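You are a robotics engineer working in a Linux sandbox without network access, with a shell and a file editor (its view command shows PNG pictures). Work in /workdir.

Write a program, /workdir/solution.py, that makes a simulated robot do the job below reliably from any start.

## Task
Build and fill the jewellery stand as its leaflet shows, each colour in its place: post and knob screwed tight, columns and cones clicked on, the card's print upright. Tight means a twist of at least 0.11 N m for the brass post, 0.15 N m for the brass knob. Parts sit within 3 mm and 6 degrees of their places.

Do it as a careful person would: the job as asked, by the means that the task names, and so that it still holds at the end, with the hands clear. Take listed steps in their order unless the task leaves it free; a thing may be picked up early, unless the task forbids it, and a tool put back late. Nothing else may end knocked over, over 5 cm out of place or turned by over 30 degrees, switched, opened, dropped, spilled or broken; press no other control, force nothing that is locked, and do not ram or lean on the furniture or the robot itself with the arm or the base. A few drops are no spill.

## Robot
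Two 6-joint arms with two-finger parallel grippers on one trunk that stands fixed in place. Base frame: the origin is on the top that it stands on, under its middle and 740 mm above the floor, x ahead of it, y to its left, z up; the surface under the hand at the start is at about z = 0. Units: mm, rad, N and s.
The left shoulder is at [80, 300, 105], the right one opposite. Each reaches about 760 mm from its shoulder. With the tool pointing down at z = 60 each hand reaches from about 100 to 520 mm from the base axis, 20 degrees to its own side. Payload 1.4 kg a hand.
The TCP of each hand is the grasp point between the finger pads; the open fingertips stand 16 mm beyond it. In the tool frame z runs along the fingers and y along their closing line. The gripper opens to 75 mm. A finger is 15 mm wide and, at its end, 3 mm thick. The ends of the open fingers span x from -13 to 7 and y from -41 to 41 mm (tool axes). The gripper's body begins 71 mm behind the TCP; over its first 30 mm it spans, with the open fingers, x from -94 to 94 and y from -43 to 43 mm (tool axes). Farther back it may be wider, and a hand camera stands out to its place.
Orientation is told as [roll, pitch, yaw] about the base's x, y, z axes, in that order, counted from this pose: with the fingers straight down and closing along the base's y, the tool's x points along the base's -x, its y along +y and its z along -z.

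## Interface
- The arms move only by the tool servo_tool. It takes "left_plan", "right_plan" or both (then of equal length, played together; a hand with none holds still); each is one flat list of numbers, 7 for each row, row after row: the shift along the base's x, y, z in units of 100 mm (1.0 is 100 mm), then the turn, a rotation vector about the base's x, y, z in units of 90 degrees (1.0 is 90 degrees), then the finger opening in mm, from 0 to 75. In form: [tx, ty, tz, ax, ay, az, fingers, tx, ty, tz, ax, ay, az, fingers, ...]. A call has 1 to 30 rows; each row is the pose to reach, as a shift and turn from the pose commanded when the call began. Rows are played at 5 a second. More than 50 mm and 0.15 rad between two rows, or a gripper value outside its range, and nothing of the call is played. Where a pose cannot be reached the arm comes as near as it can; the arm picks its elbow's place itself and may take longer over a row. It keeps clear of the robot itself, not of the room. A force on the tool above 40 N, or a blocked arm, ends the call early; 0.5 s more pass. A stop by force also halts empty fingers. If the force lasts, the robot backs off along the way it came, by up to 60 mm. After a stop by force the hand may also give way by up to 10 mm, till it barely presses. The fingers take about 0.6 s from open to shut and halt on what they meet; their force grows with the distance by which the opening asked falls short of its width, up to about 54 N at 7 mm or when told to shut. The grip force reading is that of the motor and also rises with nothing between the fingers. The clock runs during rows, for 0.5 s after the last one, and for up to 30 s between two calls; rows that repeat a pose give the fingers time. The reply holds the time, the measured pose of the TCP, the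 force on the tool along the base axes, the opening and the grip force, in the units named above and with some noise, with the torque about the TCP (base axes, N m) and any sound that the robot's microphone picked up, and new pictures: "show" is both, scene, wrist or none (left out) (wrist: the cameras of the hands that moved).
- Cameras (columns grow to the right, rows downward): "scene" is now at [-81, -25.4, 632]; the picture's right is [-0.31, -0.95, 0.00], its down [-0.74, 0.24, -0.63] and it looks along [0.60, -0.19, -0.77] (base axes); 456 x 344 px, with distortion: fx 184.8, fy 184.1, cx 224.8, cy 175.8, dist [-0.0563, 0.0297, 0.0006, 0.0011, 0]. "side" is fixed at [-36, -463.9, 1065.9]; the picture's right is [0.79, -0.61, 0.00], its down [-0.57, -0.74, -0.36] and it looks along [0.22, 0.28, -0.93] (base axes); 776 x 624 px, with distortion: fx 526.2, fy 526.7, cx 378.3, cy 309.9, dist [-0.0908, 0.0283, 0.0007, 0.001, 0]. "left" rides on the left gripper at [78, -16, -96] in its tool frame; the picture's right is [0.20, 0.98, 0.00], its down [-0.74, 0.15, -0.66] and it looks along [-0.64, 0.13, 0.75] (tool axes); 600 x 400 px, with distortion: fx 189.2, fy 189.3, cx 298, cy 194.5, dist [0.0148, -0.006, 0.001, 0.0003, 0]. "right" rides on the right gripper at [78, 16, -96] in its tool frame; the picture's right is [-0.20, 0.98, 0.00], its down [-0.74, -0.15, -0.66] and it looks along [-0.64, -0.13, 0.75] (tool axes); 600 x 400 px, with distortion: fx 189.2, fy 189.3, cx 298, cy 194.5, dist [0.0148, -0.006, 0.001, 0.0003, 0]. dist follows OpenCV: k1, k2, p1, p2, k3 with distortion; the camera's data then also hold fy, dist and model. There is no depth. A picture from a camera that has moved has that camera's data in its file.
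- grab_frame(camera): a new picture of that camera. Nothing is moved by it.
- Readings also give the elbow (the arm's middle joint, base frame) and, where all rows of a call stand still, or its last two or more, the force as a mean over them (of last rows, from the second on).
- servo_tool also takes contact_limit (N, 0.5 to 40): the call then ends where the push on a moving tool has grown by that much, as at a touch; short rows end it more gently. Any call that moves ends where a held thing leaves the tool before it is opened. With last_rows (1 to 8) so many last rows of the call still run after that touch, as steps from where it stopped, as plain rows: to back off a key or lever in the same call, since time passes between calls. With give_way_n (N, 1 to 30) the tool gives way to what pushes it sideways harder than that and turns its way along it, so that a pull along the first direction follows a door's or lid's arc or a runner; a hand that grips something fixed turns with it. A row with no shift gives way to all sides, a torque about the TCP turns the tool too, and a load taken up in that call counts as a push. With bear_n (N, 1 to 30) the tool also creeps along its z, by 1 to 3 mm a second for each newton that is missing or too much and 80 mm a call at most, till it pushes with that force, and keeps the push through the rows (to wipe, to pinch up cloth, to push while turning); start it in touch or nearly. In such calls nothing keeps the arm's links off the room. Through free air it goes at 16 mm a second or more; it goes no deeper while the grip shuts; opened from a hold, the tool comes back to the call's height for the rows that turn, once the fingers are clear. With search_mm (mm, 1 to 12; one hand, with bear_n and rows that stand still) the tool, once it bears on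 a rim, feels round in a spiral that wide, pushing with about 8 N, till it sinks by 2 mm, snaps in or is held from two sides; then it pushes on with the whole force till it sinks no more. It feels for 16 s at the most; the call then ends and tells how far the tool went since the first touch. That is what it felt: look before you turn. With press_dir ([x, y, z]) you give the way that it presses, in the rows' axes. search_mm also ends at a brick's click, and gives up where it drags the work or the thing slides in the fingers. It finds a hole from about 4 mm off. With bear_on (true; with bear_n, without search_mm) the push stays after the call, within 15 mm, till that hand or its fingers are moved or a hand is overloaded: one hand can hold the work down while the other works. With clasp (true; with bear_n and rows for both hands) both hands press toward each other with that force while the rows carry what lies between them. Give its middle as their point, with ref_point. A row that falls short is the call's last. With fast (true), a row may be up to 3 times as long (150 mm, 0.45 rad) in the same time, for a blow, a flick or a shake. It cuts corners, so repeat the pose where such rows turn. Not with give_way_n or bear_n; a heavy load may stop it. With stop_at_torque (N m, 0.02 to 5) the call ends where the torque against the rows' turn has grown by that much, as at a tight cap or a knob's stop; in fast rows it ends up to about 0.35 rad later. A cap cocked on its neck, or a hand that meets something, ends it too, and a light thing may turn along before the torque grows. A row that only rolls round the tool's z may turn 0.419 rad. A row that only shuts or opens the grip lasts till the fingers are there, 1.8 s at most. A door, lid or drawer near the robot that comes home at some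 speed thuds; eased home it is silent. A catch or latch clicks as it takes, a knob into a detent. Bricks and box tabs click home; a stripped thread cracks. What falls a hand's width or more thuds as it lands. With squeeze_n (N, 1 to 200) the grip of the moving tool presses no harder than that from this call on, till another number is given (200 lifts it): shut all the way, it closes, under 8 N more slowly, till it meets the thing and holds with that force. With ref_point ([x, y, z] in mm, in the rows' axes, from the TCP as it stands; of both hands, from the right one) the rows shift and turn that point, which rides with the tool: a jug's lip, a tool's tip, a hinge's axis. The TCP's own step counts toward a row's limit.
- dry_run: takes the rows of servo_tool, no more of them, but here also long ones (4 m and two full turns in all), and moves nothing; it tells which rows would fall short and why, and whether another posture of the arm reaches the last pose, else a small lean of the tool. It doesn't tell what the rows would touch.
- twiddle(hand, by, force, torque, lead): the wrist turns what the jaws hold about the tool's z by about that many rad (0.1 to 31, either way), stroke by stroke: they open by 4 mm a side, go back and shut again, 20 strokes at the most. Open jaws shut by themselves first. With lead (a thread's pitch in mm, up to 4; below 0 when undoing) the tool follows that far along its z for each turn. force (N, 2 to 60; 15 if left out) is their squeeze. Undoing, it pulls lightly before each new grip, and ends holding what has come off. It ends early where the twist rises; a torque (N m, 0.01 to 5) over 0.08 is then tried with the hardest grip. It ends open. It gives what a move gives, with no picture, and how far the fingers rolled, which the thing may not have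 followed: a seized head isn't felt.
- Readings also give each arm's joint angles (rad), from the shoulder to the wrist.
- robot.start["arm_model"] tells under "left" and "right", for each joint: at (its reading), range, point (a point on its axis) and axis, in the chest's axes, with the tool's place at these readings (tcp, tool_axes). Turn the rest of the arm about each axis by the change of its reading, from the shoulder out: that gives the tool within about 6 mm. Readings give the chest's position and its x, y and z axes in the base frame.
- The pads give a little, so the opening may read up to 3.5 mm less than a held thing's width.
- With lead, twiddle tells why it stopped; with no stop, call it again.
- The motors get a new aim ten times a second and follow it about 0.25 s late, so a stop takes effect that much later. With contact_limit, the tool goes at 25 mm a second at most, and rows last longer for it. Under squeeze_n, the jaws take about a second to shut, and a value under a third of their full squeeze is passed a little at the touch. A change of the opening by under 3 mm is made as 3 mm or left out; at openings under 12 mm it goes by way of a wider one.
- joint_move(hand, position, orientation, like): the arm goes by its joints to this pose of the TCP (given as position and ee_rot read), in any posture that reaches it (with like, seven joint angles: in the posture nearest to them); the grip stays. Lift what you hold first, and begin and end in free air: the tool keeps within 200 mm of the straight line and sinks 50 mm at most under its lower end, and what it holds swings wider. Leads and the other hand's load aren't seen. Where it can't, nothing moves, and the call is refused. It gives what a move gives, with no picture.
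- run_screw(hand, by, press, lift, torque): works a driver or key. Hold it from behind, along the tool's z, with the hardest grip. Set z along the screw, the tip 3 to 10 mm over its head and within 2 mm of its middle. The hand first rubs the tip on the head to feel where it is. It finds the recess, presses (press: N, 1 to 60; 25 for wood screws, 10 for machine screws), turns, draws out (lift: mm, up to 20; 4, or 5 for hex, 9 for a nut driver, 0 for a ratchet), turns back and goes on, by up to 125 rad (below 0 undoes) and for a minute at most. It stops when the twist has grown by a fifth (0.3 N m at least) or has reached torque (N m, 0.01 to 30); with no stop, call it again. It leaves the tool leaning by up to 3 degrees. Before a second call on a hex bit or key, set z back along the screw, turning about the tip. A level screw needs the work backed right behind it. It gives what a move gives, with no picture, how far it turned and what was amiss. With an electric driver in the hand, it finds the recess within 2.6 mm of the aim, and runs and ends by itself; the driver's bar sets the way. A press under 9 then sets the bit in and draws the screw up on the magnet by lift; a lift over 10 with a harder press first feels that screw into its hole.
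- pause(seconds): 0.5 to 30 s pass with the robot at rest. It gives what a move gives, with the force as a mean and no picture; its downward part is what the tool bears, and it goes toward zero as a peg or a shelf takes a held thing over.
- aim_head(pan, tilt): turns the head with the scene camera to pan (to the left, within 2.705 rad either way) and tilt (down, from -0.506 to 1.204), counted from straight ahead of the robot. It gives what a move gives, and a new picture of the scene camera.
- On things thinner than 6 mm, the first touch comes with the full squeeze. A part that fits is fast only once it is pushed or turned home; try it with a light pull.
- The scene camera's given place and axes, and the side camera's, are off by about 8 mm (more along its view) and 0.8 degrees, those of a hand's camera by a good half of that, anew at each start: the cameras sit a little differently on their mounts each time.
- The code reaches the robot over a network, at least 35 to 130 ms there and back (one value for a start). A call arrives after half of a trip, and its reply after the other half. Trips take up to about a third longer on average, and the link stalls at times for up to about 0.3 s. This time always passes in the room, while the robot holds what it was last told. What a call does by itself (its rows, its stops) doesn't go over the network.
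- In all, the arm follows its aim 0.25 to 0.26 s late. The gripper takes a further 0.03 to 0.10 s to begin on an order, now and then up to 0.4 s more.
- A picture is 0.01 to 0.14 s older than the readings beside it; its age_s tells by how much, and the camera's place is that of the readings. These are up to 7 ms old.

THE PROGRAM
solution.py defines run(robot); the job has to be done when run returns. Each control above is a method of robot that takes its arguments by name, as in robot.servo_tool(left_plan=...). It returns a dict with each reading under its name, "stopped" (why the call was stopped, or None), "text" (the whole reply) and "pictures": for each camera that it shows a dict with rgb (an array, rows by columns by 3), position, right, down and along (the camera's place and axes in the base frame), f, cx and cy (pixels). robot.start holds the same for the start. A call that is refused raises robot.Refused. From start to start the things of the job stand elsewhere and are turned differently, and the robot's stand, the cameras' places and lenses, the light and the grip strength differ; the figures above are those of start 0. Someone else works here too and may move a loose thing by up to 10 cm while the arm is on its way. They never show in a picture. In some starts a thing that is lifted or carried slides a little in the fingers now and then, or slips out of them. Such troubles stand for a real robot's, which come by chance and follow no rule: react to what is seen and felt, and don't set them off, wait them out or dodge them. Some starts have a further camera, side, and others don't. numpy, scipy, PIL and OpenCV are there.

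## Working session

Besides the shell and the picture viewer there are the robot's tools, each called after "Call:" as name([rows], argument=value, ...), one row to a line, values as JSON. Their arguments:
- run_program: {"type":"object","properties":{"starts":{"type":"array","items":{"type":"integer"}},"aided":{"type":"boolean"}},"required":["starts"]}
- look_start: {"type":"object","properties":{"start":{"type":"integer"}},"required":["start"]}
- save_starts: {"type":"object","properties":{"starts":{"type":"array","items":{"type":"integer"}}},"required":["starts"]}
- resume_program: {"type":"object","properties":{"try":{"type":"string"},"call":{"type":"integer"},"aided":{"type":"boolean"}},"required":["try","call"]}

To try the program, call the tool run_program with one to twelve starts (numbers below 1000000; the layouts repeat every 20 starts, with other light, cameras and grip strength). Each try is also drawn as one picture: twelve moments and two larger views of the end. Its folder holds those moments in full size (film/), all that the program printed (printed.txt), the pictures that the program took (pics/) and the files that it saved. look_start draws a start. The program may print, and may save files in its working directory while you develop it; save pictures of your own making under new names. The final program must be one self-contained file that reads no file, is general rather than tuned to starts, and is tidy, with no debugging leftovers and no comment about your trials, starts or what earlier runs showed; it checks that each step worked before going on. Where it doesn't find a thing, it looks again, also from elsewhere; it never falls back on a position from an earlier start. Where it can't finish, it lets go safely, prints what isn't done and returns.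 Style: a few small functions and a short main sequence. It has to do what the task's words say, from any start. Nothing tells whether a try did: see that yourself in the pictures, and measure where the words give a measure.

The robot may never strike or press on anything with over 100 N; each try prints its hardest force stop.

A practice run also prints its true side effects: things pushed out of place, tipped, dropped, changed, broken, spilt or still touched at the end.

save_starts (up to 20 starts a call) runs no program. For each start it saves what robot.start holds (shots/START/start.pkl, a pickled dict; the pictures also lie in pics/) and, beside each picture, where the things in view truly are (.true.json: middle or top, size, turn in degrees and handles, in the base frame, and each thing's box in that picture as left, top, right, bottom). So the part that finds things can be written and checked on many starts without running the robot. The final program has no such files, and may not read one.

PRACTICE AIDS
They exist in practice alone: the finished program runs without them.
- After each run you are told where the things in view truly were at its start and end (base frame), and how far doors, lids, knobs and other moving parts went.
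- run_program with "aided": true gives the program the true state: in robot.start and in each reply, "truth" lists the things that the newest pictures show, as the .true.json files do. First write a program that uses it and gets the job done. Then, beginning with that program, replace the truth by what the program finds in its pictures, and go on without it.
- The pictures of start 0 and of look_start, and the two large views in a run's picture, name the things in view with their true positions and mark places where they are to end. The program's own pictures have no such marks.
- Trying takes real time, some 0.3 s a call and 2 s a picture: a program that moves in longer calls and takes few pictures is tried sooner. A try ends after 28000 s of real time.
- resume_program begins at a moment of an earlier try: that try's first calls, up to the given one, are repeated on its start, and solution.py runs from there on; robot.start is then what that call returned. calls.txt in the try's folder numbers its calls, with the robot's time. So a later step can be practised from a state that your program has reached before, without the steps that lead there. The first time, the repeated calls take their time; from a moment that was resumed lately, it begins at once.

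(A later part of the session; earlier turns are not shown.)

```bash
cd /workdir; cat src/c_vision.py
```

```text
# ---------------------------------------------------------------- pictures

# tint: (hue, half width of its hues, least saturation)
HUES = {"brass": (38, 20, 0.5), "red": (0, 14, 0.5), "yellow": (45, 16, 0.5), "green": (130, 30, 0.3),
        "blue": (220, 24, 0.35), "purple": (282, 28, 0.3), "pink": (342, 18, 0.33),
        "teal": (172, 24, 0.3), "mint": (150, 60, 0.07)}

# One finger and the gripper's body as convex pieces, in the tool frame; y counts from the pad.
FINGER = [[(6, 0, 16), (6, 2.5, 16), (-8, 0, 14), (-8, 2.5, 14), (8, 0, -15), (8, 6.5, -15), (-30, 0, -15)],
          [(8, 0, -15), (8, 6.5, -15), (-30, 0, -15), (8, 0, -62), (8, 22, -52), (8, 23, -66),
           (-72, 0, -62), (-72, 23, -62)]]
EDGE_NOISE = 0.7
BODY = list(itertools.product((7, -80), (-62, 62), (-60, -85)))


def ramp(x, low, high):
    return np.clip((x - low) / (high - low), 0, 1)


def sample(image, pixels):
    flat = np.ascontiguousarray(pixels.reshape(-1, 2), np.float32)
    padded = np.resize(flat, (-(-len(flat) // 1024) + 1, 1024, 2)) if len(flat) else np.zeros((1, 1, 2), "f")
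    values = cv2.remap(image, padded, None, cv2.INTER_LINEAR, borderMode=cv2.BORDER_REPLICATE)
    return values.reshape((-1,) + image.shape[2:])[:len(flat)].reshape(pixels.shape[:-1] + image.shape[2:])


class View:
    """A picture, the pose of its camera, and which of its pixels the hand itself hides."""

    def __init__(self, picture, pose=None):
        given = np.array([picture["right"], picture["down"], picture["along"]]).T
        self.picture, self.pose = picture, pose or (np.array(picture["position"]), rot(rotvec(given)))
        self.rgb = picture["rgb"].astype(np.float32)
        self.free = np.zeros(self.rgb.shape[:2], np.float32)
        self.free[3:-3, 3:-3] = 1
        self.maps = {}

    def pixels(self, local):
        """Pixels of points given in the camera's frame."""
        p = self.picture
        k1, k2, p1, p2 = p["dist"][:4]
        depth = np.maximum(local[..., 2], 1e-3)
        x, y = local[..., 0] / depth, local[..., 1] / depth
        r2 = np.minimum(x * x + y * y, 4.5)
        k = 1 + k1 * r2 + k2 * r2 * r2
        u = p["f"] * (x * k + 2 * p1 * x * y + p2 * (r2 + 2 * x * x)) + p["cx"]
        v = p["fy"] * (y * k + p1 * (r2 + 2 * y * y) + 2 * p2 * x * y) + p["cy"]
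        return np.where(local[..., 2:] > 10, np.clip(np.stack([u, v], -1), -3000, 3000), -3000)

    def project(self, points, pose=None):
        position, axes = pose or self.pose
        return self.pixels((points - position) @ axes)

    def trace(self, points, normals):
        """Pixels of outline points, and the outline's outward directions there."""
        pixels = self.project(points)
        along = self.project(points + 0.1 * unit(np.cross(normals, points - self.pose[0]))) - pixels
        across = unit(along[:, ::-1] * [1, -1])
        outward = self.project(points + 0.1 * normals) - pixels
        return pixels, across * np.sign((across * outward).sum(1))[:, None]

    def hide_hand(self, mount, opening, margin):
        pieces = [np.array(BODY, float)]
        pieces += [(np.array(piece) + [0, opening / 2, 0]) * [1, s, 1] for piece in FINGER for s in (1, -1)]
        hidden = np.zeros(self.free.shape, np.uint8)
        for piece in pieces:
            cv2.fillConvexPoly(hidden, cv2.convexHull(np.round(self.project(piece, mount)).astype(np.int32)), 1)
        disc = cv2.getStructuringElement(cv2.MORPH_ELLIPSE, (2 * margin + 1,) * 2)
        self.free[cv2.dilate(hidden, disc) > 0] = 0

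    def hsv(self):
        """Hue, saturation and value, with the colour cast of the grey surfaces taken out."""
        rgb = cv2.GaussianBlur(self.rgb, (0, 0), 0.6)
        high, low = rgb.max(2), rgb.min(2)
        grey = (high - low < 0.3 * high) & (high > 90) & (high < 235)
        cast = np.median(rgb[grey], 0) if grey.sum() > 500 else np.ones(3, np.float32)
        return cv2.split(cv2.cvtColor(rgb * (cast.mean() / cast), cv2.COLOR_RGB2HSV))

    def likeness(self, tint):
        """A map that steps up by about 1 where a thing of this tint begins."""
        if tint not in self.maps:
            hue, saturation, value = self.hsv
            if tint in HUES:
                middle, width, least = HUES[tint]
                off = np.abs((hue - middle + 180) % 360 - 180)
                like = ramp(-off, -width - 8, -width) * ramp(saturation, 0.6 * least, 1.2 * least)
                like *= ramp(value, 12, 28)
            elif tint == "black":
                like = -2.0 * np.log(np.minimum(value, 125) + 8)
            else:
                like = {"light": 4.0, "dark": -3.0}[tint] * np.log(value + 15)
            self.maps[tint] = like.astype(np.float32)
        return self.maps[tint]

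    def contrast(self, tint, pixels, outward, gap):
        """How well the picture shows an edge of this tint within gap pixels: from 0 to 1, 0 where hidden."""
        if (tint, gap) not in self.maps:
            self.maps[tint, gap] = cv2.GaussianBlur(self.likeness(tint), (0, 0), 0.4 * gap)
        like = self.maps[tint, gap]
        inner, outer = pixels - gap * outward, pixels + gap * outward
        step = np.clip(sample(like, inner) - sample(like, outer), -0.3, 1)
        return step * sample(self.free, inner) * sample(self.free, outer)

    def edges(self, tint, pixels, outward, reach):
        """The nearest edges of this tint across an outline: their pixels, and weights from 0 to 1."""
        offsets = np.arange(-reach - 2, reach + 2.1, 0.5)
        line = pixels[:, None] + offsets[:, None] * outward[:, None]
        sideways = 0.8 * outward[:, None, ::-1] * [1, -1]
        rgb, like = (sum(sample(image, line + k * sideways) for k in (-1, 0, 1)) / 3
                     for image in (self.rgb, self.likeness(tint)))
        change = 0.6 * (rgb[:, 6:-2] - rgb[:, 2:-6]) + 0.4 * (rgb[:, 7:-1] - rgb[:, 1:-7])
        strength = change[..., 2] if tint == "brass" else np.linalg.norm(change, axis=2)
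        step = np.minimum(np.maximum(like[:, :-8], like[:, 2:-6]) - like[:, 8:], 1)
        peak = np.zeros(strength.shape, bool)
        peak[:, 1:-1] = (strength[:, 1:-1] >= strength[:, :-2]) & (strength[:, 1:-1] > strength[:, 2:])
        offsets = offsets[4:-4]
        quality = peak * ramp(step, 0.15, 0.6) * ramp(strength, 3, 12)
        score = quality * np.sqrt(np.abs(strength)) * np.exp(-0.8 * (offsets / reach) ** 2)
        rows, best = np.arange(len(pixels)), np.clip(score.argmax(1), 1, len(offsets) - 2)
        before, top, after = (strength[rows, best + k] for k in (-1, 0, 1))
        shift = offsets[best] + 0.25 * np.clip((after - before) / np.maximum(2 * top - before - after, 1e-6), -1, 1)
        found = pixels + shift[:, None] * outward
        return found, quality[rows, best] * (sample(self.free, found) > 0.9)


def open_outline(view, thing, others=(), step=1.5):
    """The part of a thing's outline that is in the picture and clear of the hand and of the others."""
    eye = view.pose[0]
    points, normals = thing.outline(eye, step)
    keep = sample(view.free, view.project(points)) > 0.9
    for other in others:
        if other is not thing and keep.any() and other.may_hide(eye, thing):
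            keep[keep] = ~other.hides(eye, points[keep], thing.tint)
    return points[keep], normals[keep]


def spread(*sigmas):
    return np.diag(np.square(sigmas))


def seek(view, pieces, pose, doubt, gaps=(6, 4, 2.5, 1.5), trials=1200):
    """Random search, within the covariance doubt, for the change of pose that shows the pieces best."""
    root, best, rng = np.linalg.cholesky(doubt), np.zeros(6), np.random.default_rng(0)
    for stage, gap in enumerate(gaps):
        now = nudged(pose, best)
        changes = rng.normal(size=(trials, 6)) @ root.T * 0.45 ** stage
        changes[0], score = 0, 0
        turns = about(2, changes[:, 5]) @ about(1, changes[:, 4]) @ about(0, changes[:, 3])
        for piece in pieces:
            points, normals = piece.carried(now).outline(view.pose[0], max(2, piece.shape.radius / 12))
            moved = (points - now[0]) @ turns.transpose(0, 2, 1) + now[0] + changes[:, None, :3]
            step = view.contrast(piece.tint, view.project(moved), view.trace(points, normals)[1], gap)
            score = score + step.sum(1) / np.sqrt(len(points) + 1)
        best = difference(nudged(now, changes[np.argmax(score)]), pose)
    return best


class Fit:
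    """Lays the outlines of pieces, given in the frame pose, onto the edges of a picture.

    doubt is the covariance of pose. The result has the new pose, the information that the edges give
    on it, and for each piece how many of its points were open to view and how many of them match.
    """

    def __init__(self, view, pieces, pose, doubt, others=(), reaches=(5, 3, 2), start=None):
        self.change = np.zeros(6) if start is None else start
        for reach in reaches:
            self.pose = nudged(pose, self.change)
            things, rows = [piece.carried(self.pose) for piece in pieces], []
            for thing in things:
                points, normals = open_outline(view, thing, things + list(others), thing.shape.step)
                pixels, outward = view.trace(points, normals)
                rows.append((points, outward) + view.edges(thing.tint, pixels, outward, reach))
            points, outward, found, weights = (np.concatenate(column) for column in zip(*rows))
            local = apply(inverse(self.pose), points)
            push = np.stack([((view.project(points + 0.01 * e) - view.project(points)) * outward).sum(1)
                             for e in EYE], 1) / 0.01
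            J = np.c_[push, np.cross(points - self.pose[0], push)]
            for _ in range(4):
                miss = ((view.project(apply(self.pose, local)) - found) * outward).sum(1)
                w = weights / (1 + (4 * miss / reach) ** 2) / EDGE_NOISE ** 2
                self.information = J.T @ (J * w[:, None])
                self.doubt = np.linalg.inv(self.information + np.linalg.inv(doubt))
                self.change = self.change - self.doubt @ (J.T @ (w * miss) + np.linalg.solve(doubt, self.change))
                self.pose = nudged(pose, self.change)
        counts = [len(row[0]) for row in rows]
        matches = np.split((np.abs(miss) < 0.9) & (weights > 0.3), np.cumsum(counts)[:-1])
        self.open, self.matched = np.array(counts), np.array([m.sum() for m in matches])
        self.share = self.matched.sum() / max(self.open.sum(), 1)


def scan(view, thing, low, high, yaws=(0,), count=4):
    """The likeliest poses of a thing that stands between two corners on the table."""
    fine = float(np.clip(thing.shape.radius / 9, 2.5, 8))
    offsets = np.array([(x, y, 0) for x in np.arange(-7.5, 8) * fine for y in np.arange(-7.5, 8) * fine])
    found, like, eye = [], view.likeness(thing.tint), view.pose[0]
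    for x, y in itertools.product(*(np.arange(a + 8 * fine, b + 8 * fine, 16 * fine) for a, b in zip(low, high))):
        middle = vec(x, y, thing.pose[0][2])
        pixels = view.project(middle + offsets * 1.3 + UP * thing.shape.height / 2)
        free = sample(view.free, pixels) > 0.9
        if free.mean() < 0.2 or np.linalg.norm(middle - eye) > 2.5 * eye[2] + 100:
            continue
        if thing.tint in HUES and sample(like, pixels[free]).max() < 0.3:
            continue
        for yaw in yaws:
            pose = (middle, about(2, yaw) @ thing.pose[1])
            points, normals = thing.at(pose).outline(eye, max(3, thing.shape.radius / 7))
            steps = view.contrast(thing.tint, view.project(points + offsets[:, None]), view.trace(points, normals)[1], 1.6)
            scores = steps.mean(1)
            found.append((scores.max(), (middle + offsets[scores.argmax()], pose[1])))
    best = []
    for score, pose in sorted(found, key=lambda f: -f[0]):
        if score > 0.12 and all(np.linalg.norm(pose[0] - other[0]) > thing.shape.radius / 2 for other in best):
            best.append(pose)
    return best[:count]
```

```bash
cd /workdir; cat src/d_arm.py
```

```text
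# ---------------------------------------------------------------- the arms

JOINT_RANGE = np.array([(-2.5, 2.5), (-1.536, 2.06), (0.035, 3.054), (-1.536, 1.536), (-1.536, 1.536), (-2.06, 2.06)])
STIFFNESS = vec(80, 80, 80, 10, 10, 10) * 1000    # of the joints, in N mm a rad
UPPER_ARM, FOREARM, FOREARM_ANGLE = 264.0, np.hypot(60, 245), np.arctan2(60, 245)
WRIST, TCP = 74.0, vec(44, 0, 166.2)
# An arm's errors: offset and play of each joint, sag of three joints, shift and turn of the tool.
ARM_ERRORS = np.r_[[0] * 6, -0.0027, 0, 0, -0.001, -0.0015, -0.003, [0] * 9]
ARM_DOUBT = np.r_[[0.025] * 6, 0.001, 0.0015, 0.0015, 0.002, 0.002, 0.004, 0.006, 0.006, 0.015, [1.5] * 3, [0.005] * 3]


def forward(q):
    """Pose of the TCP from the arm's foot, for one set of joint angles or an array of them."""
    q1, q2, q3, q4, q5, q6 = np.moveaxis(q, -1, 0)
    links = [(UPPER_ARM, q2), (FOREARM, q2 + q3 - FOREARM_ANGLE), (WRIST, q2 + q3 + q4)]
    out, up = 20 + sum(n * np.sin(a) for n, a in links), 105 + sum(n * np.cos(a) for n, a in links)
    R = about(2, q1) @ about(1, q2 + q3 + q4) @ about(0, q5) @ about(2, q6)
    return np.stack([out * np.cos(q1), out * np.sin(q1), up], -1) + R @ TCP, R


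def backward(position, R):
    """Joint angles for a pose from the arm's foot, or for an array of poses; nan where it is too far."""
    x, y, z = np.moveaxis(position - R @ TCP, -1, 0)
    q1 = np.arctan2(y, x)
    M = about(2, -q1) @ R
    pitch = np.arctan2(M[..., 0, 2], M[..., 2, 2]) % (2 * np.pi)
    out, up = np.hypot(x, y) - 20 - WRIST * np.sin(pitch), z - 105 - WRIST * np.cos(pitch)
    cosine = (out ** 2 + up ** 2 - UPPER_ARM ** 2 - FOREARM ** 2) / (2 * UPPER_ARM * FOREARM)
    bend = np.arccos(np.where(np.abs(cosine) < 1, cosine, np.nan))
    q2 = np.arctan2(out, up) - np.arctan2(FOREARM * np.sin(bend), UPPER_ARM + FOREARM * np.cos(bend))
    q3 = bend + FOREARM_ANGLE
    q5, q6 = -np.arcsin(np.clip(M[..., 1, 2], -1, 1)), np.arctan2(M[..., 1, 0], M[..., 1, 1])
    return np.stack([q1, q2, q3, pitch - q2 - q3, q5, q6], -1)


def leeway(q):
    """How far joint angles are from the nearest limit or a stretched elbow; below 0 where out of reach."""
    room = np.minimum(q - JOINT_RANGE[:, 0], JOINT_RANGE[:, 1] - q).min(-1)
    return np.nan_to_num(np.minimum(room, (q[..., 2] - FOREARM_ANGLE - 0.3) / 3), nan=-1)


def friction(q):
    """How far each joint stays behind its aim."""
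    return vec(6.5, 7 + 0.03 * np.hypot(*forward(q)[0][:2]), 14, 10, 8.5, 8) / 1000


def joint_errors(q, sense, errors):
    """What is to be added to the readings q; sense tells which way each joint last moved."""
    elbow, forearm, hand = (np.sin(q[..., 1:n].sum(-1)) for n in (2, 3, 4))
    zero = 0 * elbow
    sag = np.stack([zero, errors[12] * (elbow + forearm - 1), errors[13] * (forearm - 1), errors[14] * hand, zero, zero], -1)
    return errors[:6] + errors[6:12] * sense + sag


class Arm:
    """One arm: where it truly is, and moves that allow for its errors and its friction."""

    def __init__(self, robot, side):
        self.robot, self.side = robot, side
        self.foot = vec(60, 300 if side == "left" else -300, 0)
        self.errors, self.opening, self.held = ARM_ERRORS, 75, None
        self.note(robot.start)
        self.aim, self.bias = self.q.copy(), np.zeros(6)
        self.mount = compose(inverse(self.read_pose), View(robot.start["pictures"][side]).pose)

    def note(self, reply):
        roll, pitch, yaw = reply[self.side + "_ee_rot"]
        R = about(2, yaw) @ about(1, pitch) @ about(0, roll) @ about(1, np.pi)
        self.read_pose = (np.array(reply[self.side + "_position"], float), R)
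        self.q = backward(self.read_pose[0] - self.foot, R)
        self.width, self.reply = reply[self.side + "_grip_width"], reply
        return reply

    @property
    def sense(self):
        return np.clip((self.aim - self.bias - self.q) / 0.008, -1, 1)

    def pose_at(self, q, sense=0.0, errors=None):
        """The tool's true pose at these readings."""
        errors = self.errors if errors is None else errors
        position, R = forward(q + joint_errors(q, sense, errors))
        return self.foot + position + R @ errors[15:18], R @ rot(errors[18:])

    @property
    def pose(self):
        return self.pose_at(self.q, self.sense)

    @property
    def angles(self):
        """The readings without the joints' play."""
        return self.q + self.errors[6:12] * self.sense

    def joints_for(self, pose):
        """The angles at which the tool truly has this pose, or these poses."""
        R = pose[1] @ rot(self.errors[18:]).T
        q = backward(pose[0] - self.foot - R @ self.errors[15:18], R)
        return q - joint_errors(q, 0, self.errors)

    def send(self, aims, pace=40.0, rest=1, **options):
        """Plays these aims of the joints as rows, at pace mm a row at most."""
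        fine = np.vstack([self.aim] + [np.linspace(a, b, 25)[1:] for a, b in zip([self.aim] + aims, aims)])
        positions, axes = forward(fine)
        turns = np.linalg.norm(np.diff(axes, axis=0), axis=(1, 2)) / np.sqrt(2)
        length = np.cumsum(np.maximum(np.linalg.norm(np.diff(positions, axis=0), axis=1) / pace, turns / 0.125) + 1e-9)
        marks = np.linspace(0, length[-1], 2 + int(length[-1]))[1:]
        rows = list(np.array([np.interp(marks, np.r_[0, length], joint) for joint in fine.T]).T) + [aims[-1]] * rest
        while rows:
            now, rows = rows[:30], rows[30:]
            steps = [difference(forward(aim), forward(self.aim)) for aim in now]
            plan = [float(x) for s in steps for x in (*s[:3] / 100, *s[3:] / (np.pi / 2), self.opening)]
            wanted = {k: v for k, v in options.items() if k != "show" or not rows}
            reply = self.note(self.robot.servo_tool(**{self.side + "_plan": plan}, **wanted))
            self.aim = now[-1]
            if reply["stopped"] or "out of reach" in reply["text"]:
                self.forget_aim()
                break
        return reply

    def forget_aim(self):
        """After the robot has changed the aim by itself, puts the aim where the arm is."""
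        position, orientation, like = (self.reply[self.side + key] for key in ("_position", "_ee_rot", "_joint angles"))
        self.aim, reply = self.q, self.reply
        try:
            self.note(self.robot.joint_move(hand=self.side, position=position, orientation=orientation, like=like))
        except self.robot.Refused as why:
            print("REFUSED", why) #D
            pass
        self.reply = {**self.reply, "pictures": reply["pictures"]}

    def follow(self, path, touch=False, **options):
        """Goes through these readings, each joint's aim ahead by its friction; in free air it learns what is left."""
        aims, at, way = [self.aim], self.angles, np.zeros(6)
        for q in path:
            moves = np.abs(q - at) > 0.002
            way, at = np.where(moves, np.sign(q - at), way), np.where(moves, q, at)
            aims.append(np.where(moves, q + self.bias + way * (friction(q) - self.errors[6:12]), aims[-1]))
        reply = self.send(aims[1:], **options)
        if not touch and self.aim is aims[-1]:
            self.bias = np.clip(self.bias + 0.6 * np.abs(way) * (at - self.angles), -0.03, 0.03)
        return reply

    def line(self, pose, step=8.0):
        """Readings along the straight way to a pose."""
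        change = difference(pose, self.pose)
        count = 1 + int(max(np.linalg.norm(change[:3]) / step, np.linalg.norm(change[3:]) / 0.08))
        poses = [nudged(self.pose, change * k / count) for k in range(1, count + 1)]
        path = self.joints_for(stacked(poses))
        if leeway(path).min() < -0.02:
            raise Trouble("a pose is out of reach")
        return path

    def slide(self, pose, **options):
        return self.follow(self.line(pose), **options)

    def miss(self, pose, point=(0, 0, 0)):
        """How far a point of the tool is from where it would be at this pose."""
        return apply(self.pose, point) - apply(pose, point)

    def settle(self, pose, point=(0, 0, 0), within=0.9):
        """Corrects the tool's place till a point of it is where it would be at this pose."""
        for i in range(5):
            if np.linalg.norm(self.miss(pose, point) * [1, 1, 0.5]) < within:
                break
            self.slide(pose)
        say("  settled", i, self.miss(pose, point), self.bias * 1000) #D

    def push(self, pose, point, force, **options):
        """Presses a point of the tool straight down with this force, toward the pose."""
        q = self.joints_for(pose)
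        sink = -slopes(lambda change: apply(forward(q + change), point), 6)[2]
        return self.send([q + self.bias + force * sink / STIFFNESS], pace=6, rest=3, **options)

    def relax(self, **options):
        return self.send([self.q + self.bias], **options)

    def grip(self, opening, **options):
        self.opening = opening
        return self.send([self.aim], rest=3, **options)

    def balls(self, opening=None):
        """Balls (x, y, z, radius) that stand for the hand and what it holds, in the tool frame."""
        balls = [(x, y, -88, 20) for x in (-74, -44, -13) for y in (-40, 0, 40)]
        balls += [(-44, 0, z, 38) for z in (-125, -165, -205)] + [(30, 0, -108, 16), (78, self.mount[0][1], -103, 25)]
        for z, count in ((14, 2), (5, 3), (-6, 4), (-18, 4), (-33, 4), (-50, 4)):
            r = np.interp(-z, (-16, 15, 52), (2.5, 6.5, 22)) / 2
            y = (self.opening if opening is None else opening) / 2 + r
            balls += [(x, s * y, z, r) for x in np.linspace(7 - r, 0.9 * z - 20.6 + r, count) for s in (1, -1)]
        return np.array(balls, float)

    def view(self):
        """The hand camera's picture in the last reply."""
        view = View(self.reply["pictures"][self.side], compose(self.pose, self.mount))
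        view.hide_hand(self.mount, self.width, 5)
        view.arm, view.q, view.sense = self, self.q, self.sense
        return view

    def fit_mount(self, pictures):
        """Finds where the camera sits on the hand from how the open fingers show in its pictures."""
        jaws, doubt = [Thing("jaws", Jaws(self.width), "dark", (0, 0, 0))], spread(3, 3, 3, 0.005, 0.005, 0.005)
        views, tool = [View(picture, self.mount) for picture in pictures], (np.zeros(3), EYE)
        start = np.median([seek(view, jaws, tool, doubt, (3, 2, 1.5)) for view in views], 0)
        fits = [Fit(view, jaws, tool, doubt, reaches=(3, 2, 2), start=start) for view in views]
        change = np.average([f.change for f in fits], 0, [f.share ** 4 + 1e-9 for f in fits])
        self.mount = compose(inverse(nudged(tool, change)), self.mount)
        return fits


class Gauge:
    """A Kalman filter over the base's place and the errors of both arms, fed with pictures of the base."""

    def __init__(self, arms, base):
        self.arms, self.base = arms, base
        self.doubt = spread(15, 15, 0.03, *ARM_DOUBT, *ARM_DOUBT)

    def changed(self, change):
        base = nudged(self.base, vec(change[0], change[1], 0, 0, 0, change[2]))
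        return base, {arm: arm.errors + part for arm, part in zip(self.arms, np.split(change[3:], 2))}

    def measure(self, view, pieces, others=()):
        """Fits the base in a hand camera's view and learns from it. Returns the base's pose as the view shows it."""
        arm = view.arm
        camera = compose(arm.pose_at(view.q, view.sense), arm.mount)

        def apparent(change):
            base, errors = self.changed(change[6:])
            true = nudged(compose(arm.pose_at(view.q, view.sense, errors[arm]), arm.mount), change[:6])
            return difference(compose(compose(camera, inverse(true)), base), self.base)

        shake, H = np.split(slopes(apparent, 6 + len(self.doubt)), [6], axis=1)
        doubt = H @ self.doubt @ H.T + shake @ spread(0.7, 0.7, 0.7, 0.003, 0.003, 0.003) @ shake.T
        view.pose, fit = camera, None
        if np.trace(doubt[:3, :3]) < 5 ** 2:
            fit = Fit(view, pieces, self.base, doubt, others)
        if not self.convincing(fit, doubt):
            fit = Fit(view, pieces, self.base, doubt, others, start=seek(view, pieces, self.base, doubt))
        self.last = fit
        if not self.convincing(fit, doubt):
            return None
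        gain = self.doubt @ H.T @ np.linalg.inv(doubt)
        self.doubt = self.doubt - gain @ (doubt - fit.doubt) @ gain.T
        self.base, errors = self.changed(gain @ fit.change)
        for each in self.arms:
            each.errors = errors[each]
        view.pose = compose(arm.pose_at(view.q, view.sense), arm.mount)
        return compose(compose(view.pose, inverse(camera)), fit.pose)

    @staticmethod
    def convincing(fit, doubt):
        return bool(fit and fit.matched[0] >= 25 and fit.matched[1:].sum() >= 25 and fit.share > 0.45
                    and fit.change @ np.linalg.solve(doubt, fit.change) < 60)
```

```bash
cd /workdir; cat src/e_plan.py src/f_cell.py src/g_hand.py
```

```text
# ---------------------------------------------------------------- ways through the air

def stacked(poses):
    return tuple(np.array(column) for column in zip(*poses))


def balls_of(thing):
    balls = thing.shape.balls()
    return np.c_[apply(thing.pose, balls[:, :3]), balls[:, 3]]


def clearance(poses, balls, things, floor=0.0):
    """For each pose, the least gap between the balls that it carries and the things or the table; 40 at most."""
    centres = poses[0][:, None] + balls[:, :3] @ poses[1].transpose(0, 2, 1)
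    radii = np.broadcast_to(balls[:, 3], centres.shape[:2])
    gaps = np.minimum(centres[..., 2] - radii - floor, 40)
    for thing in things:
        size = np.hypot(thing.shape.radius, thing.shape.height / 2) + 40 + radii
        near = ((centres - apply(thing.pose, UP * thing.shape.height / 2)) ** 2).sum(-1) < size ** 2
        if near.any():
            gaps[near] = np.minimum(gaps[near], thing.distance(centres[near]) - radii[near])
    return gaps.min(1)


def raised(arm, pose, height):
    """Readings for the pose lifted to a height; it leans out and draws in as much as that takes."""
    out = (pose[0] - arm.foot) * [1, 1, 0]
    position = np.r_[pose[0][:2], max(pose[0][2], height)]
    spare = np.linalg.norm(out) - 260
    options = sorted(itertools.product(np.arange(0, 0.85, 0.07), np.linspace(0, 1, 6)), key=lambda o: o[0] + o[1])
    poses = [(position - pull * spare * unit(out), rot(-tilt * np.cross(UP, unit(out))) @ pose[1])
             for tilt, pull in options]
    q = arm.joints_for(stacked(poses))
    return q[np.argmax(np.minimum(leeway(q), 0.04))]


def route(arm, goal, things):
    """Readings along the lowest of a few ways to the goal that keeps clear of the things, and its shortfall."""
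    balls = np.vstack([arm.balls(), balls_of(arm.held)]) if arm.held else arm.balls()
    end, best = arm.joints_for(goal), None
    if leeway(end) < -0.02:
        raise Trouble("a pose is out of reach")
    for height in (0, 100, 150, 200, 250, 300):
        corners = [arm.q] + [raised(arm, pose, height) for pose in (arm.pose, goal) if pose[0][2] < height] + [end]
        if np.isnan(corners).any():
            continue
        path = np.vstack([arm.q] + [np.linspace(a, b, 2 + int(np.abs(b - a) @ vec(25, 25, 25, 15, 15, 8)))[1:]
                                    for a, b in zip(corners, corners[1:])])
        poses = arm.pose_at(path)
        gaps = clearance(poses, balls, things)
        gone = np.r_[0, np.cumsum(np.linalg.norm(np.diff(poses[0], axis=0), axis=1))]
        wanted = np.minimum(np.minimum(gaps[0] + 0.15 * gone, gaps[-1] + 0.15 * (gone[-1] - gone)), 25)
        shortfall = (wanted - gaps).max()
        if best is None or shortfall < best[1] - 2:
            best = corners[1:], shortfall
        if shortfall < 2:
            break
    return best


def viewpoint(arm, target, things, turn=0.0, lean=0.2, height=280.0):
    """A free tool pose with the target in clear view of the camera, as near as can be to the one described."""
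    options = np.array(list(itertools.product(np.arange(-4, 5) * 0.3, np.arange(-3, 4) * 0.13, np.arange(-3, 4) * 25)))
    options = options[np.argsort(((options / [0.6, 0.2, 50]) ** 2).sum(1))] + [turn, lean, height]
    yaws, leans, heights = options[:, 0] + np.arctan2(*(target - arm.foot)[1::-1]), options[:, 1], options[:, 2]
    back = (heights - target[2]) * np.tan(np.minimum(leans, 0.9) + 0.33)
    R = hand_axes(yaws, leans)
    positions = np.c_[target[0] - back * np.cos(yaws), target[1] - back * np.sin(yaws), heights] - R @ arm.mount[0]
    usable = leeway(arm.joints_for((positions, R))) > 0.04
    for pose in zip(positions[usable], R[usable]):
        if clearance(stacked([pose]), arm.balls(), things)[0] > 25:
            return pose
    raise Trouble("no place to look from")


# ---------------------------------------------------------------- the workplace

TABLE = (vec(40, -780), vec(680, 380))


def robot_parts():
    parts = [Thing("mast", Lathe([(45, 0), (45, 50), (25, 50), (25, 600)]), None, (0, 0, 0))]
    for y in (300, -300):
        parts += [Thing("plate", Block(72, 200, 0, 20), None, (60, y, 0)),
                  Thing("shoulder", Lathe([(48, 0), (48, 150)]), None, (60, y, 0))]
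    return parts


class Cell:
    """What is known of the table: the base with what is built on it, the loose parts and the fixtures."""

    def __init__(self, robot):
        self.robot, self.left, self.right = robot, Arm(robot, "left"), Arm(robot, "right")
        self.built, self.loose, self.fixtures = bare_base(), [], robot_parts()
        scene = View(robot.start["pictures"]["scene"])
        self.gauge = Gauge([self.right, self.left], self.find_base(scene))
        self.find_leaflet(scene)

    def find_base(self, view):
        poses = scan(view, self.built[0], *TABLE, np.radians(np.arange(-138, -41, 6)))
        fits = [Fit(view, self.built, pose, spread(10, 10, 1e-3, 1e-5, 1e-5, 0.08)) for pose in poses]
        return max(fits, key=lambda fit: fit.matched.sum()).pose

    def find_leaflet(self, view):
        leaflet = Thing("leaflet", LEAFLET, "light", (0, 0, 137), about(2, -np.pi / 2) @ about(0, np.pi / 3))
        poses = scan(view, leaflet, vec(450, -500), vec(800, 100), np.radians([-9, -6, -3, 0, 3, 6, 9]), 2)
        flat = [leaflet.at((np.zeros(3), EYE))]
        fits = [Fit(view, flat, pose, spread(10, 10, 3, 0.01, 0.02, 0.05)) for pose in poses]
        self.fixtures += [leaflet.at(fit.pose) for fit in fits if fit.share > 0.6][:1]

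    def things(self, without=None):
        stand = [piece.carried(self.gauge.base) for piece in self.built]
        return [thing for thing in stand + self.loose + self.fixtures if thing is not without]

    def travel(self, arm, goal, **options):
        corners, shortfall = route(arm, goal, self.things())
        if shortfall > 2: say("SHORTFALL", shortfall) #D
        return arm.follow(corners, **options)

    def can_stand(self, arm, pose, margin=25):
        return leeway(arm.joints_for(pose)) > 0.03 and clearance(stacked([pose]), arm.balls(), self.things())[0] > margin

    def calibrate(self, arm, target, angles):
        """Looks at the base from several sides and learns the arm's errors from that."""
        shots = []
        for angle in angles:
            self.travel(arm, viewpoint(arm, target, self.things(), *angle), show="wrist")
            shots.append((arm.reply, arm.aim, arm.bias))
        arm.fit_mount([reply["pictures"][arm.side] for reply, *_ in shots])
        views = []
        for reply, arm.aim, arm.bias in shots:
            arm.note(reply)
            views.append(arm.view())
            p = self.gauge.measure(views[-1], self.built)
            f = self.gauge.last
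        return views


# ---------------------------------------------------------------- gripping

class Grip:
    """How a kind of part is held.

    The pads meet it at this height and the fingertips go depth below that; aside is how far from
    its axis. It is width thick there, and the fingers come to it with this opening. Of the leans
    of the tool, the first is liked best.
    """

    def __init__(self, height, depth, width, opening, leans, aside=0.0):
        self.height, self.depth, self.width, self.opening = height, depth, width, opening
        self.leans, self.aside = leans, aside

    def tool(self, foot, yaw, lean):
        """The tool's pose on a part that stands at foot."""
        R = hand_axes(yaw, lean)
        pad = vec(0, self.aside, 16 - (self.depth - 6 * abs(np.sin(lean))) / np.cos(lean))
        return foot + UP * self.height - R @ pad, R


GRIPS = {POST: Grip(87, 14, 21.6, 50, (0, 0.1, 0.2, 0.3, 0.4, 0.5, 0.6, 0.7)),
         DISH: Grip(10, 5.5, 3, 22, (0.1, 0, 0.2, 0.3), 34.6),
         KNOB: Grip(24, 13, 25.4, 45, (0, 0.1, 0.2)),
         COLUMN: Grip(50, 16, 49.4, 75, (0.2, 0.1, 0.3, 0.4, 0.5, 0.6)),
         BANGLE: Grip(8, 6.5, 70, 75, (0, 0.1, 0.2, 0.3)),
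         CONE: Grip(22, 8.5, 13.4, 40, (0.1, 0, 0.2, 0.3, -0.1, -0.2)),
         RING: Grip(5, 3.8, 23.4, 42, (0, 0.1, 0.2, 0.3)),
         CARD: Grip(36, 10, 3, 24, (0, 0.1, 0.2, 0.3, 0.4, -0.1, -0.2, -0.3, -0.4))}
ALL_ROUND = np.radians(np.arange(0, 360, 15))


def yaws_for(thing):
    return yaw_of(thing.pose[1]) + vec(0, np.pi) if thing.shape is CARD else ALL_ROUND


def best_stance(arm, poses, rise, opening, things):
    """Of these tool poses, the one best reached from rise above it; with its cost."""
    costs, poses = 0, stacked(poses)
    paths = [arm.joints_for(lifted(poses, height)) for height in (0, rise)]
    room = np.minimum(*map(leeway, paths))
    gaps = np.min([clearance(lifted(poses, height), arm.balls(opening), things, -100)
                   for height in np.linspace(0, rise, 4)], 0)
    costs = (0.5 * np.nan_to_num(paths[0][:, 5]) ** 2 + 0.02 * np.maximum(18 - gaps, 0) ** 2 + 100 * (gaps < 1)
             + 20 * np.maximum(0.12 - room, 0) + 1000 * (room < 0.02))
    best = np.argmin(costs)
    return (poses[0][best], poses[1][best]), costs[best]
```

```bash
cd /workdir; cat devlog.py x4.py x4b.py
```

```text
import pickle, os
np.set_printoptions(precision=1, suppress=True, linewidth=200)
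class Tap:
    """records all calls"""
    def __init__(self, robot):
        self._r, self.log, self.start, self.Refused = robot, [], robot.start, robot.Refused
    def __getattr__(self, name):
        def call(**k):
            r = getattr(self._r, name)(**k)
            self.log.append((name, k, r))
            return r
        return call
def truths(robot, reply=None):
    return (reply or robot.start).get("truth", [])
def brief(r,s='right'):
    keep=[l for l in r['text'].split('\n') if not l.startswith(('left_','right_','chest','head','time')) and 'allow a turn' not in l]
    return 't%.0f F%s M%s w%.1f f%.0f | %s | %s'%(r['time'],r[s+'_force'],r[s+'_moment'],r[s+'_grip_width'],r[s+'_grip_force'],r['stopped'],' '.join(keep)[:600])
def locate(c,view,things,doubt,wide=False):
    pose=things[0].pose;pieces=[t.carried(inverse(pose)) for t in things];others=[t for t in c.things() if t not in things]
    f=Fit(view,pieces,pose,doubt,others,start=seek(view,pieces,pose,doubt) if wide else None)
    for t,p in zip(things,pieces): t.pose=compose(f.pose,p.pose)
    say('  locate',things[0].name,f.open,f.matched,f.change*SC);return f
def inhand(c,a,view,keep=True):
    tool=compose(view.pose,inverse(a.mount));T=np.kron(np.eye(2),tool[1]);d=T@spread(2,.7,1.5,.015,.03,.015)@T.T
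    f=Fit(view,[a.held],tool,d,[]);new=a.held.carried(compose(inverse(tool),f.pose))
    say('  inhand',f.open,f.matched,T.T@f.change*SC,'foot',new.pose[0]-a.held.pose[0])
    if keep: a.held=new
def pick(c,a,things,rise,lean=None):
    t=things[0];g=GRIPS[t.shape];others=c.things(t)
    pose,cost=min([best_stance(a,[g.tool(t.pose[0],y,l) for y in yaws_for(t)],rise,g.opening,others) for l in (g.leans if lean is None else [lean])],key=lambda x:x[1]+3*abs(heading(x[0][1])[1]-g.leans[0]));yaw,lean=heading(pose[1])
    say('pick',t.name,'yaw %.2f lean %.2f cost %.1f'%(yaw,lean,cost));a.opening=g.opening
    c.travel(a,lifted(pose,rise),show='wrist');v=a.view();y0=yaw_of(t.pose[1])
    locate(c,v,things,spread(8,8,1,.004,.004,.03),True)
    low=t.shape.height-g.height+g.depth+4
    a.slide(lifted(g.tool(t.pose[0],yaw,lean),min(low,rise-5)),pace=12,show='wrist');locate(c,a.view(),things,spread(2,2,1,.004,.004,.01))
    if t.shape is CARD: yaw+=yaw_of(t.pose[1])-y0
    pose=g.tool(t.pose[0],yaw,lean);a.settle(lifted(pose,min(low,rise-5)))
    a.slide(pose,pace=8,touch=True);say('  down',a.miss(pose))
    r=a.grip(0,show='wrist');say('  shut',brief(r,a.side))
    v=a.view();locate(c,v,[t],spread(2,2,.5,.004,.004,.01))
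    a.held=t.carried(inverse(a.pose));c.loose.remove(t);say('  held',a.held.pose[0])
    r=a.slide(lifted(a.pose,rise),pace=12,show='wrist');say('  up',brief(r,a.side));inhand(c,a,a.view())
def tool_for(a,foot,yaw):
    """tool pose that puts the held part upright at foot, tool heading yaw"""
    up=a.held.pose[1][:,2];R=hand_axes(yaw,np.arctan2(-up[0],-up[2]));n=R@up
    R=rot(np.cross(n,UP))@R
    return foot-R@a.held.pose[0],R
def aimat(c,a,place,yaw):
    v=a.view();b=c.gauge.measure(v,c.built,[a.held.carried(a.pose)]);f=c.gauge.last;say('  base',f.open,f.matched,f.change*SC,b is not None);inhand(c,a,v)
    if b is None: b=c.gauge.base
    pose=tool_for(a,apply(b,place),yaw)
    if a.held.shape is CARD: pose=tool_for(a,apply(b,place),yaw+wrap(2*(yaw_of(b[1])-yaw_of(pose[1]@a.held.pose[1])))/2)
    return pose
def hover(c,a,place,peg,rise):
    foot=apply(c.gauge.base,place);others=[t for t in c.things() if t.shape is not SLAB]
    pose,cost=best_stance(a,[tool_for(a,foot,y) for y in yaws_for(a.held.at(c.gauge.base))],rise,GRIPS[a.held.shape].opening,[t for t in others if np.hypot(*(t.pose[0]-foot)[:2])>5]);yaw=heading(pose[1])[0]
    say('put',a.held.name,'yaw %.2f cost %.1f'%(yaw,cost))
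    c.travel(a,lifted(pose,rise),show='wrist');pose=aimat(c,a,place,yaw)
    a.slide(lifted(pose,peg+4),pace=8,show='wrist');return aimat(c,a,place,yaw)
def peck(a,pose,peg,offs,depth=5):
    P=a.held.pose[0]
    for d in offs:
        p=(pose[0]+pose[1]@vec(*d,0)*[1,1,0],pose[1]);a.slide(lifted(p,peg+3),pace=8);a.settle(lifted(p,peg+3),P);b=a.miss(pose,P)@pose[1]
        r=a.slide(lifted(p,peg-depth),pace=4,touch=True,rest=2);m=a.miss(pose,P)
        say('  peck',d,'from',b[:2],'to',(m*[1,1,0]@pose[1])[:2],'depth %.1f'%(peg-m[2]),brief(r)[:90])
def setup(robot):
    robot=Tap(robot); c=Cell(robot); a=c.right; b=c.gauge.base[0]
    a.follow([raised(a,a.pose,220)])
    c.calibrate(a,b,[(0,.3,300),(-.9,.15,250),(-1.4,.35,230),(0,0,230),(1.4,.35,230),(.8,.15,250)])
    for t in truths(robot):
        p=vec(*t['centre'])*[1,1,0];n=t['name']
        if n=='price card':
            R=about(2,np.radians(t['yaw']));B=(p+R@vec(0,35,0),R)
            for x in(Thing('board',BOARD,'brass',(0,0,0)),Thing('post',POST,'brass',(0,31,8)),Thing('card',CARD,'light',(0,-35,8))): c.loose.append(x.carried(B))
        elif 'column' in n: c.loose.append(Thing('column',COLUMN,'black',p))
        elif 'cone' in n: c.loose.append(Thing('cone',CONE,'black',p))
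        elif 'dish' in n: c.loose.append(Thing('dish',DISH,'mint',p))
        elif 'bangle' in n: c.loose.append(Thing(n,BANGLE,{'white':'light'}.get(n.split()[0],n.split()[0]),p))
        elif 'ring' in n: c.loose.append(Thing(n,RING,{'gold':'brass'}.get(n.split()[0],n.split()[0]),p))
    c.travel(a,viewpoint(a,vec(230,-470,0),c.things()),show='wrist');v=a.view();k=Thing('knob',KNOB,'brass',(0,0,0))
    fs=[Fit(v,[k],p,spread(4,4,1,.004,.004,1e-4),c.things()) for p in scan(v,k,vec(120,-580),vec(360,-380))]
    c.loose.append(k.at(max(fs,key=lambda f:f.matched.sum()).pose));say('knob',c.loose[-1].pose[0])
    return robot,c,a
def get(c,*names): return [next(t for t in c.loose if t.name==n) for n in names]
def release(c,a,rise,place=None):
    t=a.held;a.relax();a.grip(GRIPS[t.shape].opening);t=t.carried(a.pose);a.held=None;r=a.slide(lifted(a.pose,rise),pace=10,show='wrist')
    v=a.view();b=c.gauge.measure(v,c.built,[t]) or c.gauge.base;locate(c,v,[t],spread(2,2,3,.02,.02,.01));u=t.carried(inverse(b));say('  stands',u.pose[0],u.pose[1][:2,2]*1e3)
    if place is not None: c.built.append(t.at((place,EYE)))
    return t
def insert(c,a,place,peg,depth):
    pose=hover(c,a,place,peg,peg+12);P=a.held.pose[0]
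    for d in((0,0),(-1.5,0),(1.5,0),(0,1.5),(0,-1.5),(-3,0),(3,0)):
        p=(pose[0]+pose[1]@vec(*d,0)*[1,1,0],pose[1]);a.slide(lifted(p,peg+3),pace=8);a.settle(lifted(p,peg+3),P)
        r=a.slide(lifted(p,peg-depth),pace=4,touch=True,rest=2);m=a.miss(pose,P)
        say('  peck',d,'to',(m*[1,1,0]@pose[1])[:2],'depth %.1f'%(peg-m[2]),brief(r)[:90])
        if peg-m[2]>1.2: break
    return pose
def height(c,a,t,place):
    v=a.view();b=c.gauge.measure(v,c.built,[t]) or c.gauge.base;u=t.at((apply(b,place),EYE));u.pose[0][2]=t.pose[0][2]
    f=Fit(v,[t.at((np.zeros(3),EYE))],u.pose,spread(.4,.4,2,.003,.003,1e-4),c.things(t));t.pose=f.pose;say('  height',apply(inverse(b),f.pose[0]),f.matched,f.open)
def screw(c,a,t,place,squeeze):
    g=GRIPS[t.shape];radial=np.arctan2(*(t.pose[0]-a.foot)[1::-1]);yaws=radial+np.arange(1.7,-1.71,-.1)
    def arc(h=0): return a.joints_for(lifted(stacked([g.tool(t.pose[0],y,0) for y in yaws]),h))
    say('leeway',leeway(arc())[::4]*100)
    c.travel(a,lifted(g.tool(t.pose[0],yaws[0],0),25),show='wrist');height(c,a,t,place)
    for k in range(12):
        pose=g.tool(t.pose[0],yaws[0],0);a.slide(pose,pace=8);a.settle(pose);a.grip(0,squeeze_n=squeeze);out=[]
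        path=arc(-1.5);stop=False
        for part in np.array_split(path[1:],3):
            r=a.follow(part,touch=True,stop_at_torque=.15);out.append((round((a.aim-a.q)[5]*1e3),r['right_moment'][2],r['right_grip_force'],round(a.miss(pose)[2],1)))
            if r['stopped']: stop=True;break
        say('stroke',k,out,a.miss(pose),brief(r))
        if stop: break
        a.relax();a.grip(g.opening);a.follow(arc()[::-1],show='wrist');height(c,a,t,place)
    a.relax();a.grip(0,squeeze_n=200);q=a.q;y0=heading(a.pose[1])[0]
    for T in(.1,.2,.3,.4,.5,.6,.8,1,1.2,1.5,1.8):
        spin=-slopes(lambda d:difference(forward(a.q+d),forward(a.q)),6)[5]
        r=a.send([a.q+a.bias+T*1e3*spin/STIFFNESS],rest=3);say('  twist',T,'turned %.0f'%((y0-heading(a.pose[1])[0])*1e3),(a.aim-a.q)*1e3,brief(r))
        if T>=LIMIT: break
    a.relax();a.grip(g.opening);a.slide(lifted(a.pose,20),show='wrist');height(c,a,t,place);c.loose.remove(t);c.built.append(t.at((place,EYE)))
def run(robot):
    global LIMIT
    robot,c,a=setup(robot);n=int(os.getcwd().split('start')[1]);LIMIT=2 if n%2 else .4
    try:
      if n<10:
        pick(c,a,get(c,'post','board','card'),35)
        pose=insert(c,a,POST_PLACE,10.4,6);a.push(lifted(pose,4),a.held.pose[0],4)
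        t=release(c,a,20);c.loose.append(t);screw(c,a,t,POST_PLACE,15);LIMIT=2
        pick(c,a,get(c,'dish'),30);place=POST_PLACE+UP*89.7
        pose=insert(c,a,place,14,6);a.slide(pose,pace=5,touch=True);say(a.miss(pose));release(c,a,20,place)
        pick(c,a,get(c,'knob'),30);place=POST_PLACE+UP*92.7
        pose=insert(c,a,place,11,6);a.push(lifted(pose,4),a.held.pose[0],4)
        t=release(c,a,20);c.loose.append(t);screw(c,a,t,place,15)
      else:
        for k in range(2):
            pick(c,a,[get(c,'cone')[0]],35)
            pose=insert(c,a,CONE_PLACES[k],7.9,5);a.slide(pose,pace=4,touch=True)
            for F in(4,8,12,16,20,25,30):
                r=a.push(pose,a.held.pose[0],F);say('  push',F,a.miss(pose,a.held.pose[0]),brief(r))
                if 'heard' in r['text']: break
            release(c,a,40,CONE_PLACES[k])
    except Exception:
        import traceback;say(traceback.format_exc()[-700:])
    finally: pickle.dump(robot.log,open('log.pkl','wb'))
```

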